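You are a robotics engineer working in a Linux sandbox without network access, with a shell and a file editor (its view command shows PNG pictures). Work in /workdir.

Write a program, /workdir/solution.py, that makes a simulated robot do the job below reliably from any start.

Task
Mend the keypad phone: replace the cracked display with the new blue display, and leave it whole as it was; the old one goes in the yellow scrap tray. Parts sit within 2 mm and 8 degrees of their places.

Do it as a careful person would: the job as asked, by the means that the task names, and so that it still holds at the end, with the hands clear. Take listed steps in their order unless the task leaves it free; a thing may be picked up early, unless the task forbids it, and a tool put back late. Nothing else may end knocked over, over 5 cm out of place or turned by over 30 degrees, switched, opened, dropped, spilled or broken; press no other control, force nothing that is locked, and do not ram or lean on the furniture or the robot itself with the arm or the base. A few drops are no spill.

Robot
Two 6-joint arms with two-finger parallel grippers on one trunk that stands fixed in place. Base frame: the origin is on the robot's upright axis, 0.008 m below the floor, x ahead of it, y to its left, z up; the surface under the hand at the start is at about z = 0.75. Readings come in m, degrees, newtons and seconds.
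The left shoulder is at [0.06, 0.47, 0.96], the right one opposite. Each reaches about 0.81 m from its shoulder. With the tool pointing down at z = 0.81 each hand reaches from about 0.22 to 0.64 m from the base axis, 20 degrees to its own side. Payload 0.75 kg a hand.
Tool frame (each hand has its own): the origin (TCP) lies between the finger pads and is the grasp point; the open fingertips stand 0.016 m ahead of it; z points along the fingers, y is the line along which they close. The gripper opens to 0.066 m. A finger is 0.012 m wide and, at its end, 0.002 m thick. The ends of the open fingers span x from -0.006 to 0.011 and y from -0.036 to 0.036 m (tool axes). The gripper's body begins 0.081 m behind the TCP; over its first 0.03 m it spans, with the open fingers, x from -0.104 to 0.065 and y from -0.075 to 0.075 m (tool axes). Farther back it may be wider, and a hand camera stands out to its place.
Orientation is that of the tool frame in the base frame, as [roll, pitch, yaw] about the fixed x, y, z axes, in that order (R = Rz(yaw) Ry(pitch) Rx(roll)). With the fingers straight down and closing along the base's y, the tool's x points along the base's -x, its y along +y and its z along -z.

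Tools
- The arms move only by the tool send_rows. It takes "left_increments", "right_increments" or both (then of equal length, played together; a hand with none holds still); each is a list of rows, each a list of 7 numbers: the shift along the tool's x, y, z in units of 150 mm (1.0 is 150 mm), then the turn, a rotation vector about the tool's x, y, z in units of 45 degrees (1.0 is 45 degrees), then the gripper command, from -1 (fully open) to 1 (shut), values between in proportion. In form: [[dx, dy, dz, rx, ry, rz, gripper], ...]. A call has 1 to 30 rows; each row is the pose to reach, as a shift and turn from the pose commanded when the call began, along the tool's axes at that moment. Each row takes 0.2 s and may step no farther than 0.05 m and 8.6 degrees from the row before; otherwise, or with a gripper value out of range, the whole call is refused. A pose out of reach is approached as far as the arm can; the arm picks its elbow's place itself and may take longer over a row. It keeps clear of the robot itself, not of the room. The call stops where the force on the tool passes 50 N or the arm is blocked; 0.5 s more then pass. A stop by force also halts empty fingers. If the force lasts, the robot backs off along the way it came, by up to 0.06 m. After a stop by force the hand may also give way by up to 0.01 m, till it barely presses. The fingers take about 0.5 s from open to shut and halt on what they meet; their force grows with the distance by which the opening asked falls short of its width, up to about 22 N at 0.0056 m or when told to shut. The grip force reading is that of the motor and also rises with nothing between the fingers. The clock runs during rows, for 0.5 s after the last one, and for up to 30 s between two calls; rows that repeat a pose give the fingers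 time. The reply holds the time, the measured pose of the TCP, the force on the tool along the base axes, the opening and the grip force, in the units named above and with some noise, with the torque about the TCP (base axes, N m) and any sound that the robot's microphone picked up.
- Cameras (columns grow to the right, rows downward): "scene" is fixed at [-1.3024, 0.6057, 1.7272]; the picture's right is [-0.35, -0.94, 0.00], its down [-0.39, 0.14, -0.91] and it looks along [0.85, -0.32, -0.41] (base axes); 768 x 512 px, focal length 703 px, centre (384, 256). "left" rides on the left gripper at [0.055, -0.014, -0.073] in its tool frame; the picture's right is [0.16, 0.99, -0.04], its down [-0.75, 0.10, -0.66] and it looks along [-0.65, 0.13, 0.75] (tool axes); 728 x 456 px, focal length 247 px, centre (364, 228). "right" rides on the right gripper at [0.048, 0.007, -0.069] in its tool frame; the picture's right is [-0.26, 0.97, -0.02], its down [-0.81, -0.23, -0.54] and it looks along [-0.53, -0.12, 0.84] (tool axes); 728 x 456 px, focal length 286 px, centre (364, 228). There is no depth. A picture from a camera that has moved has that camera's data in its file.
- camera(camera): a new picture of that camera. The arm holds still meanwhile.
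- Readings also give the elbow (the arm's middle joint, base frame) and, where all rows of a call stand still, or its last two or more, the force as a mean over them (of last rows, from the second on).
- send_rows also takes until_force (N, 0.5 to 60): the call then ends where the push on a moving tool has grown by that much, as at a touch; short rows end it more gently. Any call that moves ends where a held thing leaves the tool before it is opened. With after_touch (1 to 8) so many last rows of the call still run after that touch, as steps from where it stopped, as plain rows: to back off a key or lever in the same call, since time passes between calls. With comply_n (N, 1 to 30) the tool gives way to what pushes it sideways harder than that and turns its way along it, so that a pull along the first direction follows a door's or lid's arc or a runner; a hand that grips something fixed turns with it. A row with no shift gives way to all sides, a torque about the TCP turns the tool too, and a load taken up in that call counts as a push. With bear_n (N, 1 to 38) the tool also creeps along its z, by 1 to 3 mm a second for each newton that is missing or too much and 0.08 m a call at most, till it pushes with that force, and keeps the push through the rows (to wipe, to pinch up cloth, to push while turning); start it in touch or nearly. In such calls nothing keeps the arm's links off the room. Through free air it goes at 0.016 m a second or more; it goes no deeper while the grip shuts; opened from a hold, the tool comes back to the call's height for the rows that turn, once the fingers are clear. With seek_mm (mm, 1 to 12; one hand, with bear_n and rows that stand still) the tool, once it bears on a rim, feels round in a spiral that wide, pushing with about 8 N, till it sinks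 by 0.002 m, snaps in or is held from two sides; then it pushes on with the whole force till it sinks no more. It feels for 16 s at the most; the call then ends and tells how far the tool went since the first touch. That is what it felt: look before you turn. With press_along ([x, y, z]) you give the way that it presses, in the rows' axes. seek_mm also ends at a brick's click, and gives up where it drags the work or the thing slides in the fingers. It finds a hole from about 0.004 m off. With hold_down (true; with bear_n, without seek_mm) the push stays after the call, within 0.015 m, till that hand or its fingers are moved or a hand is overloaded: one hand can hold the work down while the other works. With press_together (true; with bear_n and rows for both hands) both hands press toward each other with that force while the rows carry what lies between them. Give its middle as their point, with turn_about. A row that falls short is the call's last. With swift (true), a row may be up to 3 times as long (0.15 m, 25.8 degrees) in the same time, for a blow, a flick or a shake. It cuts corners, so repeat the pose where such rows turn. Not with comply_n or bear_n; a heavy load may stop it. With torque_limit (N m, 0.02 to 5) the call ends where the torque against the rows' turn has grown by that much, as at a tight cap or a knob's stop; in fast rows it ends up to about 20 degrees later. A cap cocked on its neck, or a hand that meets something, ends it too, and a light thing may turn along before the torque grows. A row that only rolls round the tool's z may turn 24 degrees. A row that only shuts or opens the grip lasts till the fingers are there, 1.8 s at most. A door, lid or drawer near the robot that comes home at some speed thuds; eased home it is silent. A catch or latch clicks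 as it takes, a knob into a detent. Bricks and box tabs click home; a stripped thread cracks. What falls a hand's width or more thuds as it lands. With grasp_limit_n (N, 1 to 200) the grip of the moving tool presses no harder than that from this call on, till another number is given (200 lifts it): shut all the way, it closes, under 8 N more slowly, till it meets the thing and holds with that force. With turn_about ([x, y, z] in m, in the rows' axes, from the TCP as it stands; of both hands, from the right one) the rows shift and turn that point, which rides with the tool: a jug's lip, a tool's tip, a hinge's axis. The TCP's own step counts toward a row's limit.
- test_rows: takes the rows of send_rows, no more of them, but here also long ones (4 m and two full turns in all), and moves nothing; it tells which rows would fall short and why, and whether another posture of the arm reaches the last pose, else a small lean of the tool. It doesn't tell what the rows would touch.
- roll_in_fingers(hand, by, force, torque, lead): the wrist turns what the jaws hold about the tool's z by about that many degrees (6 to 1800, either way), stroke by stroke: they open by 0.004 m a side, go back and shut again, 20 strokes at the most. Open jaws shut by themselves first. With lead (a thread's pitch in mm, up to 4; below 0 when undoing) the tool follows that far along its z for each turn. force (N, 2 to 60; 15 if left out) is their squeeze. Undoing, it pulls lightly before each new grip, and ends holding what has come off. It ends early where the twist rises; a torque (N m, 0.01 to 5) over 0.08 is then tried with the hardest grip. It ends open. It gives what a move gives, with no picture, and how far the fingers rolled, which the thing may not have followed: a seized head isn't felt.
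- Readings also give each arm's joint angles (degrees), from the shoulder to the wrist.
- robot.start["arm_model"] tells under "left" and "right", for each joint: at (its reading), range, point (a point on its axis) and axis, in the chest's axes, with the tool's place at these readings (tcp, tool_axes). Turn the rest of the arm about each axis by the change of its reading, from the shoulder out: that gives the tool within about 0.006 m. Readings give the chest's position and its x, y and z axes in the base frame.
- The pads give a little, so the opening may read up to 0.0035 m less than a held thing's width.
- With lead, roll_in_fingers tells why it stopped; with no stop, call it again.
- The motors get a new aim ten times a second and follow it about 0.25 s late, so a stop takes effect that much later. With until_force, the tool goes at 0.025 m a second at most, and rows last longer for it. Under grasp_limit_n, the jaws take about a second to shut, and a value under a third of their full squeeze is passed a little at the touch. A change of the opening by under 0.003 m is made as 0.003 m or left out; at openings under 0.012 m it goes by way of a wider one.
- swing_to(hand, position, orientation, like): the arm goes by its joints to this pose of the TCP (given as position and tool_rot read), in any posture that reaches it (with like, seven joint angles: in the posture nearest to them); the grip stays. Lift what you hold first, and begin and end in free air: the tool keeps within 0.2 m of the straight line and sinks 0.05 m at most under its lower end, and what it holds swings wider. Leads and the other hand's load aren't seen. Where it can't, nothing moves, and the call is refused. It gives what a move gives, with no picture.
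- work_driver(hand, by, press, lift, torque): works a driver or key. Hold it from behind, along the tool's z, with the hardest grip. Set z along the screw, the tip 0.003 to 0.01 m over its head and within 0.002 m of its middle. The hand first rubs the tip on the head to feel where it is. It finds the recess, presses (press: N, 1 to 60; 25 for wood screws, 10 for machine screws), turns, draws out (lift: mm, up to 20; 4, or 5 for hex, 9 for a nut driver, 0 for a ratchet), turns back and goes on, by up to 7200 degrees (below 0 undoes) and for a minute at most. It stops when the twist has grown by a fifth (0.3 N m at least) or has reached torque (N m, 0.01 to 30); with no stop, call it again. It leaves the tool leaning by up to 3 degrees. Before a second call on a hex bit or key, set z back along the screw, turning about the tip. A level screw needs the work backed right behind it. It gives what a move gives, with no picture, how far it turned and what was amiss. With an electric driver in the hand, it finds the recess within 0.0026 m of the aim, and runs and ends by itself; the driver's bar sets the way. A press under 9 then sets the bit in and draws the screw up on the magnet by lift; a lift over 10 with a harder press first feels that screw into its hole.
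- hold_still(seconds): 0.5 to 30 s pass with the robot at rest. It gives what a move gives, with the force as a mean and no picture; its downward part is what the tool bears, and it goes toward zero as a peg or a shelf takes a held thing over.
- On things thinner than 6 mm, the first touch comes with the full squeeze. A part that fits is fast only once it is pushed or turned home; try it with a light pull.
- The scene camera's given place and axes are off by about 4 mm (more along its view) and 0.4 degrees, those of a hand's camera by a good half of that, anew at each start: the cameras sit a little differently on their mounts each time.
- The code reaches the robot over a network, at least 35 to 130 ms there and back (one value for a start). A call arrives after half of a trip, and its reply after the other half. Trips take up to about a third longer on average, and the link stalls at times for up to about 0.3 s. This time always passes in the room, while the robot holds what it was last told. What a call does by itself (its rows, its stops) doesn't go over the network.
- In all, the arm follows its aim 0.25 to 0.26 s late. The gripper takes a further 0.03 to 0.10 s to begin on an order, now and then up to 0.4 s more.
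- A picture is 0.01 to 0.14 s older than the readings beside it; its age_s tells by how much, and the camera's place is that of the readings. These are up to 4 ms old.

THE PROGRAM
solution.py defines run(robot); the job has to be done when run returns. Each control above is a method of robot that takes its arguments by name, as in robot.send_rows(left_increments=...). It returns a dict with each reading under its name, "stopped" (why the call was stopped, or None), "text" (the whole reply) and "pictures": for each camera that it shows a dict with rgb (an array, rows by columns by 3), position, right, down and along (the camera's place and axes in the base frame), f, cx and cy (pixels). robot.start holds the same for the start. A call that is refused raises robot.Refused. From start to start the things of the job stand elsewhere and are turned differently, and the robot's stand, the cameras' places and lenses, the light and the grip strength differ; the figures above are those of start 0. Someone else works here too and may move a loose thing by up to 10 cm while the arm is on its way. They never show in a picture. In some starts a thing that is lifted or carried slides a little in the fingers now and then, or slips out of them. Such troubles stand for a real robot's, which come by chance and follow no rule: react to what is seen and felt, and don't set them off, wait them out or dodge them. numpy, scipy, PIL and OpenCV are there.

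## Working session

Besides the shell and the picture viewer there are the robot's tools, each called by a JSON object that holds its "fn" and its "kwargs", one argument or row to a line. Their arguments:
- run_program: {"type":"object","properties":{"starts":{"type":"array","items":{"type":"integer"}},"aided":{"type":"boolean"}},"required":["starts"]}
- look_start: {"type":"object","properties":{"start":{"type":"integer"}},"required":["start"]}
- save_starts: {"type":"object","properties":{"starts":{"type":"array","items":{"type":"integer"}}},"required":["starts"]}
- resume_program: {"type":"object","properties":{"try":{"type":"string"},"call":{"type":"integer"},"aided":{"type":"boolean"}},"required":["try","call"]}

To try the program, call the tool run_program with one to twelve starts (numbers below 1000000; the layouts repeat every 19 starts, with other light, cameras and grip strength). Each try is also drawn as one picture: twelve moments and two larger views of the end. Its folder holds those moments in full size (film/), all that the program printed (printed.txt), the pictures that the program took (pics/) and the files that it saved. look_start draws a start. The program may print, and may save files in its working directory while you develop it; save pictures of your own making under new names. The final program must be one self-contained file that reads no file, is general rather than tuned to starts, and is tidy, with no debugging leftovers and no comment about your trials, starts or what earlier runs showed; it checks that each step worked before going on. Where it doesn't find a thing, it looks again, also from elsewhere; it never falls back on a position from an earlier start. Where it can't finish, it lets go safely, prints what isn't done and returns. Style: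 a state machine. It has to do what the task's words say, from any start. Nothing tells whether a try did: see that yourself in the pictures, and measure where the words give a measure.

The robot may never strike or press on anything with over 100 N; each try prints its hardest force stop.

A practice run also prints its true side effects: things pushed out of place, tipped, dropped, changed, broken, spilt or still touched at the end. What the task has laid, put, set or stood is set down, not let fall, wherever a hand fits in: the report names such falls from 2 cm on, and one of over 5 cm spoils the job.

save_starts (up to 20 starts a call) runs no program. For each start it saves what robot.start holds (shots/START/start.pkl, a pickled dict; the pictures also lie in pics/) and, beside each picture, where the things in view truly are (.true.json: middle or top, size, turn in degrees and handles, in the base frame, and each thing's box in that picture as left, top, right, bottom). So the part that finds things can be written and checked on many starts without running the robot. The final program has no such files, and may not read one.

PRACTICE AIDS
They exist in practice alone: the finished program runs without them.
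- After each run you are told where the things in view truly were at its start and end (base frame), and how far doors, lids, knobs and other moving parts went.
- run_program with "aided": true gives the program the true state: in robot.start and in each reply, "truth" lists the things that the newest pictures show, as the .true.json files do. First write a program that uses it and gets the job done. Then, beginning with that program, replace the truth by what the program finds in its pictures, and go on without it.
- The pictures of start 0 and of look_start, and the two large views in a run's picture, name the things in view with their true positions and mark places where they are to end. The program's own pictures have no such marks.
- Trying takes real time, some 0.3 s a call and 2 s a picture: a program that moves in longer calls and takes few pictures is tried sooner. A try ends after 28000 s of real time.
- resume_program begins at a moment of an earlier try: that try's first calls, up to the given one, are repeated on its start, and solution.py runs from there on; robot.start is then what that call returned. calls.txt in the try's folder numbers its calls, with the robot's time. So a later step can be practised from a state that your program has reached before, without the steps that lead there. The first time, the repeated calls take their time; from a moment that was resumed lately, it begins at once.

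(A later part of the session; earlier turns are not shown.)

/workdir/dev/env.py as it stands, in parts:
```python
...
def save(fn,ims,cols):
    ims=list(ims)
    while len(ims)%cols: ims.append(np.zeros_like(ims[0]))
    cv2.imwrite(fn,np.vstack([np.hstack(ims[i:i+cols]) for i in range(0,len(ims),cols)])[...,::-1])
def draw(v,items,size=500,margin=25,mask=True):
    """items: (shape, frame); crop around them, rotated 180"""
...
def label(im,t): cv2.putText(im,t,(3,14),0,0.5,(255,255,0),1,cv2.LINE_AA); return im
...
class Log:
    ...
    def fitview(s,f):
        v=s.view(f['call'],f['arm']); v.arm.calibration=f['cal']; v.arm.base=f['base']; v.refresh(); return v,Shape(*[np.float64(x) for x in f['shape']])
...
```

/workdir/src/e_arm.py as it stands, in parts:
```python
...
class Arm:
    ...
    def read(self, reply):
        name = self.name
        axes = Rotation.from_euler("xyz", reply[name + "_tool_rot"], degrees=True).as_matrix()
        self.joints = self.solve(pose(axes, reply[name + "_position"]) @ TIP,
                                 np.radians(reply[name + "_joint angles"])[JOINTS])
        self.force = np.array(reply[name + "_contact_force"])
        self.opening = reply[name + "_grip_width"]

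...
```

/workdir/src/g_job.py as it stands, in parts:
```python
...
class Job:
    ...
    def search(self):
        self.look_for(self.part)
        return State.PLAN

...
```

```bash
cd /workdir; for s in 135 141; do echo == $s; awk '/CHECK receiver/{p=1} /PLAN keypad/&&p{exit} p' runs/042_start$s/dev.txt | grep -v '^        \.\|examine\|LIFT\|PLAN\|GRIP\|REACH' | awk '/blot/{printf "%s",$0;next}1' | sed 's/| -\?0.0 -\?0.0//; s/  */ /g; s/truth gold mesh receiver/T/' | cut -c1-110 | head -90; done
```

```text
== 135
#996 CHECK receiver
 #999 check [0.9 -4.6 0.0 -0.7] view 1.00 match 0.50
 truth keypad phone body [0.386, -0.028, 0.689] -97.0 0 [0.685, 0.693]
 T [0.363, -0.085, 0.678] 159.0 0 [0.675, 0.68]
Setback: the receiver is not in its seat
#999 LOOK_DOWN receiver
#999 EXAMINE receiver
 blot 0.32 [394.1 3.0 706.0 90.0] close -0.13 above table 30.4
 blot 0.32 [362.1 9.0 702.0 90.0] close 0.10 above table 14.6
 blot 0.32 [324.1 -7.0 694.0 0.0] close 0.35 above table 4.4
 blot 0.29 [356.1 -73.0 682.0 70.0] close 0.47 above table -0.3
Setback: the receiver is not to be seen
#1032 LOOK_DOWN receiver
#1032 EXAMINE receiver
 blot 0.36 [356.1 -73.0 682.0 70.0] close 0.37 above table 0.6
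 blot 0.35 [400.1 1.0 706.0 90.0] close -0.08 above table 23.7
 blot 0.30 [354.1 9.0 702.0 90.0] close 0.23 above table 13.4
 blot 0.28 [448.1 -37.0 686.0 170.0] close 0.28 above table 8.2
Setback: the receiver is not to be seen
#1065 LOOK_DOWN receiver
#1065 EXAMINE receiver
 blot 0.45 [356.1 -73.0 682.0 70.0] close 0.42 above table -0.4
 blot 0.32 [400.1 1.0 706.0 90.0] close -0.09 above table 24.2
 blot 0.30 [408.1 27.0 682.0 80.0] close 0.21 above table 2.0
 blot 0.29 [352.1 9.0 706.0 80.0] close -0.09 above table 24.5
Setback: the receiver is not to be seen
#1098 LOOK_DOWN receiver
#1098 EXAMINE receiver
 blot 0.32 [352.1 9.0 706.0 80.0] close -0.11 above table 24.4
 blot 0.31 [396.1 3.0 706.0 90.0] close 0.13 above table 28.2
 blot 0.28 [448.1 -21.0 690.0 170.0] close 0.36 above table 18.0
 blot 0.27 [356.1 -73.0 682.0 70.0] close 0.35 above table -0.3
Setback: the receiver is not to be seen
#1131 LOOK_DOWN receiver
#1131 EXAMINE receiver
 blot 0.38 [356.1 -73.0 682.0 70.0] close 0.52 above table 0.2
 mesh [0.75 0.25 0.24] [357.1 -72.7 682.0 69.8]
 T [0.363, -0.085, 0.678] 159.0 0 [0.675, 0.68]
 right cost 2.6 yaw 0 lean 8 State.INSERT
 #1153 take [0.5 -0.2 -0.1 0.1] view 1.00 match 1.00
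 #1160 take [-0.1 -0.5 -0.1 -1.1] view 1.00 match 0.70
 width 13.6 for 14.7 [0.8 0.8 0.2 | 0.5 0.0 -0.0]
#1194 INSERT receiver
 #1203 held [0.7 -0.0 0.1 | -0.0 0.6 2.5] view 0.60 match 0.67
 peck [0.5 0.4 1.1 | 0.1 -0.2 0.1] [ 0.5 0.7 10.7] []
 peck [0.5 0.4 1.0 | 0.2 -0.3 0.0] [-1.2 -1.2 5.8] []
 peck [0.5 0.2 1.0 | 0.2 -0.3 0.2] [-1.1 0.6 6. ] []
 #1262 held [0.8 -0.0 -0.0 -1.8] view 0.55 match 0.73
 peck [1.3 0.6 0.9 | 0.2 -0.2 -0.1] [-0.6 0.5 6.6] []
 peck [1.0 0.2 0.8 | 0.2 0.1 0.3] [ 1.4 0.4 11.1] []
#1306 CHECK receiver
 #1309 check [0.8 -0.6 0.0 -0.6] view 1.00 match 1.00
 truth keypad phone body [0.386, -0.028, 0.689] -97.0 0 [0.685, 0.693]
 T [0.433, -0.034, 0.697] 83.0 0 [0.694, 0.7]
#1309 NEXT receiver
== 141
#976 CHECK receiver
 #977 check [3.1 -1.5 0.0 0.1] view 1.00 match 0.39
 truth keypad phone body [0.41, -0.07, 0.732] -93.0 0 [0.727, 0.737]
 T [0.273, -0.029, 0.719] 156.0 90 [0.715, 0.722]
Setback: the receiver is not in its seat
#977 LOOK_DOWN receiver
#977 EXAMINE receiver
 blot 0.70 [261.0 -21.6 722.2 70.0] close 0.81 above table 0.6
 mesh [0.26 0.65 0.12] [261.5 -21.2 722.2 61.7]
 T [0.273, -0.029, 0.719] 156.0 90 [0.715, 0.722]
 left cost -9.1 yaw 0 lean 32 State.TURN
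 #1003 take [0.5 0.2 -0.1 4.5] view 1.00 match 0.70
 #1014 take [-0.1 0.1 -0.1 -0.0] view 1.00 match 0.50
Setback: the receiver is not where it was
#1014 LOOK_DOWN receiver
#1014 EXAMINE receiver
 blot 0.66 [261.5 -22.7 722.2 70.0] close 0.94 above table 1.5
 mesh [0.29 0.22 0.01] [260.9 -21.8 722.2 65.4]
 T [0.273, -0.029, 0.719] 156.0 90 [0.715, 0.722]
 left cost 14.8 yaw 180 lean 0 State.PARK
 #1038 take [-0.5 0.1 -0.1 | -0.0 0.1 -2.0] view 1.00 match 0.75
 #1045 take [-0.2 0.4 -0.2 | -0.0 0.1 0.1] view 1.00 match 0.80
 width 14.8 for 15.9 [1.1 -0.1 -0.0 | 0.2 0.1 -0.0]
#1077 PARK receiver
 spot [284. 0. 722.19] yaw -90 cost 3.5 margin 16
 #1084 held [-0.3 1.8 -0.1 | -0.0 -0.6 -2.1] view 0.55 match 0.64
 touch [1.4 -1.6 -0.4 | -0.6 -0.1 -0.2] [-0.1 -0.5 7.3]
 right cost 2.2 yaw 0 lean 4 State.INSERT
 #1115 take [-0.4 -1.1 -0.1 | -0.0 -0.1 0.7] view 1.00 match 0.70
 #1122 take [0.2 0.3 -0.2 -0.5] view 1.00 match 0.60
 width 14.8 for 15.9 [-0.5 -0.4 0.0 | 0.0 0.2 0.2]
#1154 INSERT receiver
 #1165 held [0.2 -0.9 -0.0 2.6] view 0.65 match 0.62
 peck [0.9 0.1 0.8 | 0.1 -0.2 -0.3] [ 0.7 0.7 11.5] []
 peck [0.6 1.1 2.5 | 0.4 -0.0 -0.3] [-0.7 -0.6 8.6] []
 peck [0.4 -0.8 0.9 | 0.3 0.2 0.1] [-4.2 -3.9 6.1] []
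 #1222 held [0.1 -0.1 -0.0 -0.3] view 0.65 match 0.62
 peck [0.4 -0.5 0.8 | -0.2 -0.1 0.2] [-2.1 -1.5 5.9] []
#1242 CHECK receiver
 #1245 check [2.0 1.8 0.0 0.2] view 1.00 match 0.39
 truth keypad phone body [0.41, -0.07, 0.732] -93.0 0 [0.727, 0.737]
 T [0.461, -0.073, 0.741] 87.0 90 [0.738, 0.745]
Setback: the receiver is not in its seat
#1245 LOOK_DOWN receiver
#1245 EXAMINE receiver
 blot 0.54 [448.8 -61.9 742.2 0.0] close 0.44 above table 19.6
 blot 0.46 [474.8 -61.9 730.2 0.0] close 0.17 above table 26.1
 blot 0.34 [368.8 -83.9 738.2 100.0] close 0.18 above table 19.8
 blot 0.32 [474.8 -41.9 730.2 0.0] close 0.33 above table 7.3
Setback: the receiver is not to be seen
#1278 LOOK_DOWN receiver
#1278 EXAMINE receiver
 blot 0.55 [448.8 -61.9 746.2 0.0] close 0.29 above table 23.9
 blot 0.47 [474.8 -65.9 730.2 0.0] close 0.11 above table 26.7
 blot 0.32 [368.8 -83.9 738.2 100.0] close 0.22 above table 19.2
 blot 0.32 [474.8 -41.9 730.2 0.0] close 0.34 above table 6.9
Setback: the receiver is not to be seen
#1311 LOOK_DOWN receiver
#1311 EXAMINE receiver
 blot 0.52 [448.8 -61.9 746.2 0.0] close 0.27 above table 23.2
 blot 0.48 [474.8 -61.9 730.2 0.0] close 0.14 above table 26.0
 blot 0.33 [368.8 -83.9 738.2 90.0] close 0.25 above table 18.0
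 blot 0.31 [476.8 -81.9 726.2 0.0] close 0.20 above table 8.6
Setback: the receiver is not to be seen
#1344 LOOK_DOWN receiver
#1344 EXAMINE receiver
 blot 0.52 [448.8 -61.9 742.2 0.0] close 0.44 above table 19.2
 mesh [-0.06 0.48 0.33] [450.6 -63.0 741.3 -2.7]
 T [0.461, -0.073, 0.741] 87.0 90 [0.738, 0.745]
 right cost 12.8 yaw 0 lean 4 State.PARK
 #1364 take [1.7 1.4 0.0 -7.0] view 1.00 match 0.30
Setback: the receiver is not where it was
#1364 LOOK_DOWN receiver
#1364 EXAMINE receiver
 blot 0.58 [448.6 -61.0 746.2 0.0] close 0.31 above table 24.1
 blot 0.48 [474.6 -61.0 730.2 0.0] close 0.18 above table 25.8
 blot 0.31 [364.6 -83.0 734.2 80.0] close 0.16 above table 16.8
 blot 0.30 [370.6 -33.0 734.2 90.0] close 0.18 above table 9.0
Setback: the receiver is not to be seen
#1399 LOOK_DOWN receiver
#1399 EXAMINE receiver
 blot 0.58 [448.6 -61.0 746.2 0.0] close 0.34 above table 22.0
 blot 0.47 [472.6 -61.0 734.2 0.0] close 0.13 above table 27.5
 blot 0.35 [474.6 -41.0 730.2 0.0] close 0.33 above table 7.2
 blot 0.35 [338.6 -57.0 734.2 0.0] close 0.01 above table -6.6
Setback: the receiver is not to be seen
#1432 GIVE_UP receiver
Not done: receiver in the phone; keypad in the phone; front cover in the phone
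#1432 FINISH receiver
calls 1437 pictures 136 real s 817
```

```bash
cd /workdir && for s in 136 137; do echo == $s; awk '/DROP/{p=1} p' runs/042_start$s/dev.txt | grep -v '^        \.\|examine\|LIFT\|PLAN\|GRIP\|REACH\|RECOVER\|tray' | sed 's/  */ /g' | cut -c1-100 | head -34; done; cat > dev/t59.py <<'E'
exec(open('/workdir/dev/env.py').read())
ims=[]
for r,u,n in (('042_start136','take',[1,3]),('042_start137','take',[1,2,4,-1])):
    L=Log(r); c=int(re.search(r'DROP #(\d+)',open(L.dir+'/dev.txt').read()).group(1)); fs=[f for f in L.fits if f.get('use')==u and f['call']>c]
    for k in n: f=fs[k]; v,sh=L.fitview(f); ims.append(label(draw(v,[(sh,f['frame'])],330,45),'%s %d %.2f'%(r[-3:],f['call'],f['matched'])))
for r,cs in (('042_start135',(1140,1161)),('042_start141',(977,1046))):
    L=Log(r)
    for f in [f for f in L.fits if f.get('use') in('examine','take') and cs[0]<f['call']<cs[1]][:6]:
        v,sh=L.fitview(f); ims.append(label(draw(v,[(sh,f['frame'])],330,15),'%s %d %s %.2f'%(r[-3:],f['call'],f['use'],f['matched'])))
save('/workdir/tmp/m0.png',ims,4)
E
python dev/t59.py
```

```text
== 136
 DROP #481 display clamp at [ 58.18 -94.68 26.03]
 truth steel display clamp [0.479, -0.164, 0.687] -92.0 0 [0.685, 0.689]
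 truth gold mesh receiver [0.528, -0.163, 0.687] -60.0 180 [0.685, 0.69]
Setback: dropped
#487 LOOK_DOWN display clamp
 #492 down [-6.2 21.0 -62.8 | 0.3 -0.7 -1.2] view 1.00 match 0.92
 right cost 12.2 yaw 0 lean 0 State.PARK
 #497 take [0.3 0.4 -0.1 | 0.1 -0.1 0.0] view 1.00 match 0.93
 #506 take [-0.1 -0.4 -1.1 | 0.1 -0.5 0.0] view 1.00 match 0.95
Setback: the fingers don't get down beside the display clamp
#524 SEARCH display clamp
 right cost 15.2 yaw 0 lean 0 State.PARK
 #551 take [2.9 -1.9 -2.4 | 0.2 -0.5 -0.0] view 1.00 match 0.95
 #564 take [0.2 -0.2 0.1 | 0.2 -0.4 0.0] view 1.00 match 0.95
Setback: the fingers don't get down beside the display clamp
 right cost 15.3 yaw 0 lean 0 State.PARK
 #581 take [0.5 0.3 0.1 | 0.1 -0.5 -0.1] view 1.00 match 0.95
 #586 take [-0.7 -0.3 -1.0 | 0.1 -0.5 0.0] view 1.00 match 0.95
Setback: the fingers don't get down beside the display clamp
#604 SEARCH display clamp
 right cost 26.2 yaw 0 lean 0 State.PARK
 #637 take [3.5 -1.1 -1.7 | 0.3 -0.5 -0.1] view 1.00 match 0.95
 #652 take [0.2 -0.2 -0.3 | 0.1 -0.6 -0.0] view 1.00 match 0.95
Setback: the fingers don't get down beside the display clamp
 right cost 29.2 yaw 0 lean 0 State.PARK
 #671 take [-0.1 -0.8 0.2 | 0.2 -0.5 0.4] view 1.00 match 0.95
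 #678 take [0.1 0.1 -0.9 | 0.1 -0.6 0.1] view 1.00 match 0.95
Setback: the fingers don't get down beside the display clamp
#710 SEARCH display clamp
 right cost 29.3 yaw 0 lean 0 State.PARK
 #743 take [3.5 -1.5 -2.8 | 0.2 -0.7 0.0] view 1.00 match 0.93
 #752 take [0.2 0.1 -0.2 | 0.2 -0.6 -0.1] view 1.00 match 0.95
Setback: the fingers don't get down beside the display clamp
 right cost 40.2 yaw 0 lean 0 State.PARK
== 137
 DROP #463 display clamp at [-54.15 176.15 27.87]
 truth steel display clamp [0.421, 0.244, 0.753] -90.0 0 [0.75, 0.756]
 truth gold mesh receiver [0.447, 0.244, 0.754] -89.0 0 [0.751, 0.757]
Setback: dropped
#469 LOOK_DOWN display clamp
 #474 down [11.7 -22.4 -77.7 | 0.3 0.3 -0.4] view 1.00 match 0.99
 left cost 12.0 yaw 0 lean 0 State.PARK
 #479 take [-0.1 0.1 -0.6 | -0.3 0.1 -0.0] view 1.00 match 0.97
 #486 take [0.3 -0.2 -0.1 | 0.1 -0.2 -0.1] view 1.00 match 0.99
Setback: the fingers don't get down beside the display clamp
#498 SEARCH display clamp
 left cost 15.9 yaw 0 lean 4 State.PARK
 #533 take [7.1 2.4 -21.4 | -1.4 -8.1 -2.1] view 1.00 match 0.32
Setback: the display clamp is not where it was
#533 LOOK_DOWN display clamp
#544 SEARCH display clamp
 left cost 17.1 yaw 180 lean 4 State.PARK
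 #575 take [0.4 1.0 11.7 | 23.6 -2.1 -1.0] view 1.00 match 0.23
Setback: the display clamp is not where it was
#575 LOOK_DOWN display clamp
#586 SEARCH display clamp
 left cost 15.0 yaw 0 lean 0 State.PARK
 #617 take [-0.3 -0.6 -0.0 | 0.0 0.1 -0.0] view 1.00 match 0.99
 #622 take [0.1 0.1 -0.3 | 0.1 -0.3 -0.0] view 1.00 match 0.96
Setback: the fingers don't get down beside the display clamp
 left cost 15.1 yaw 0 lean 0 State.PARK
 #639 take [-0.1 0.3 0.2 | 0.2 -0.0 0.0] view 1.00 match 0.90
 #648 take [0.0 -0.2 -0.2 | 0.0 -0.1 -0.0] view 1.00 match 0.93
Setback: the fingers don't get down beside the display clamp
#656 SEARCH display clamp
 left cost 27.5 yaw 180 lean 0 State.PARK
 #689 take [2.3 1.3 7.6 | 17.3 7.6 -1.7] view 1.00 match 0.21
Setback: the display clamp is not where it was
#689 LOOK_DOWN display clamp
```

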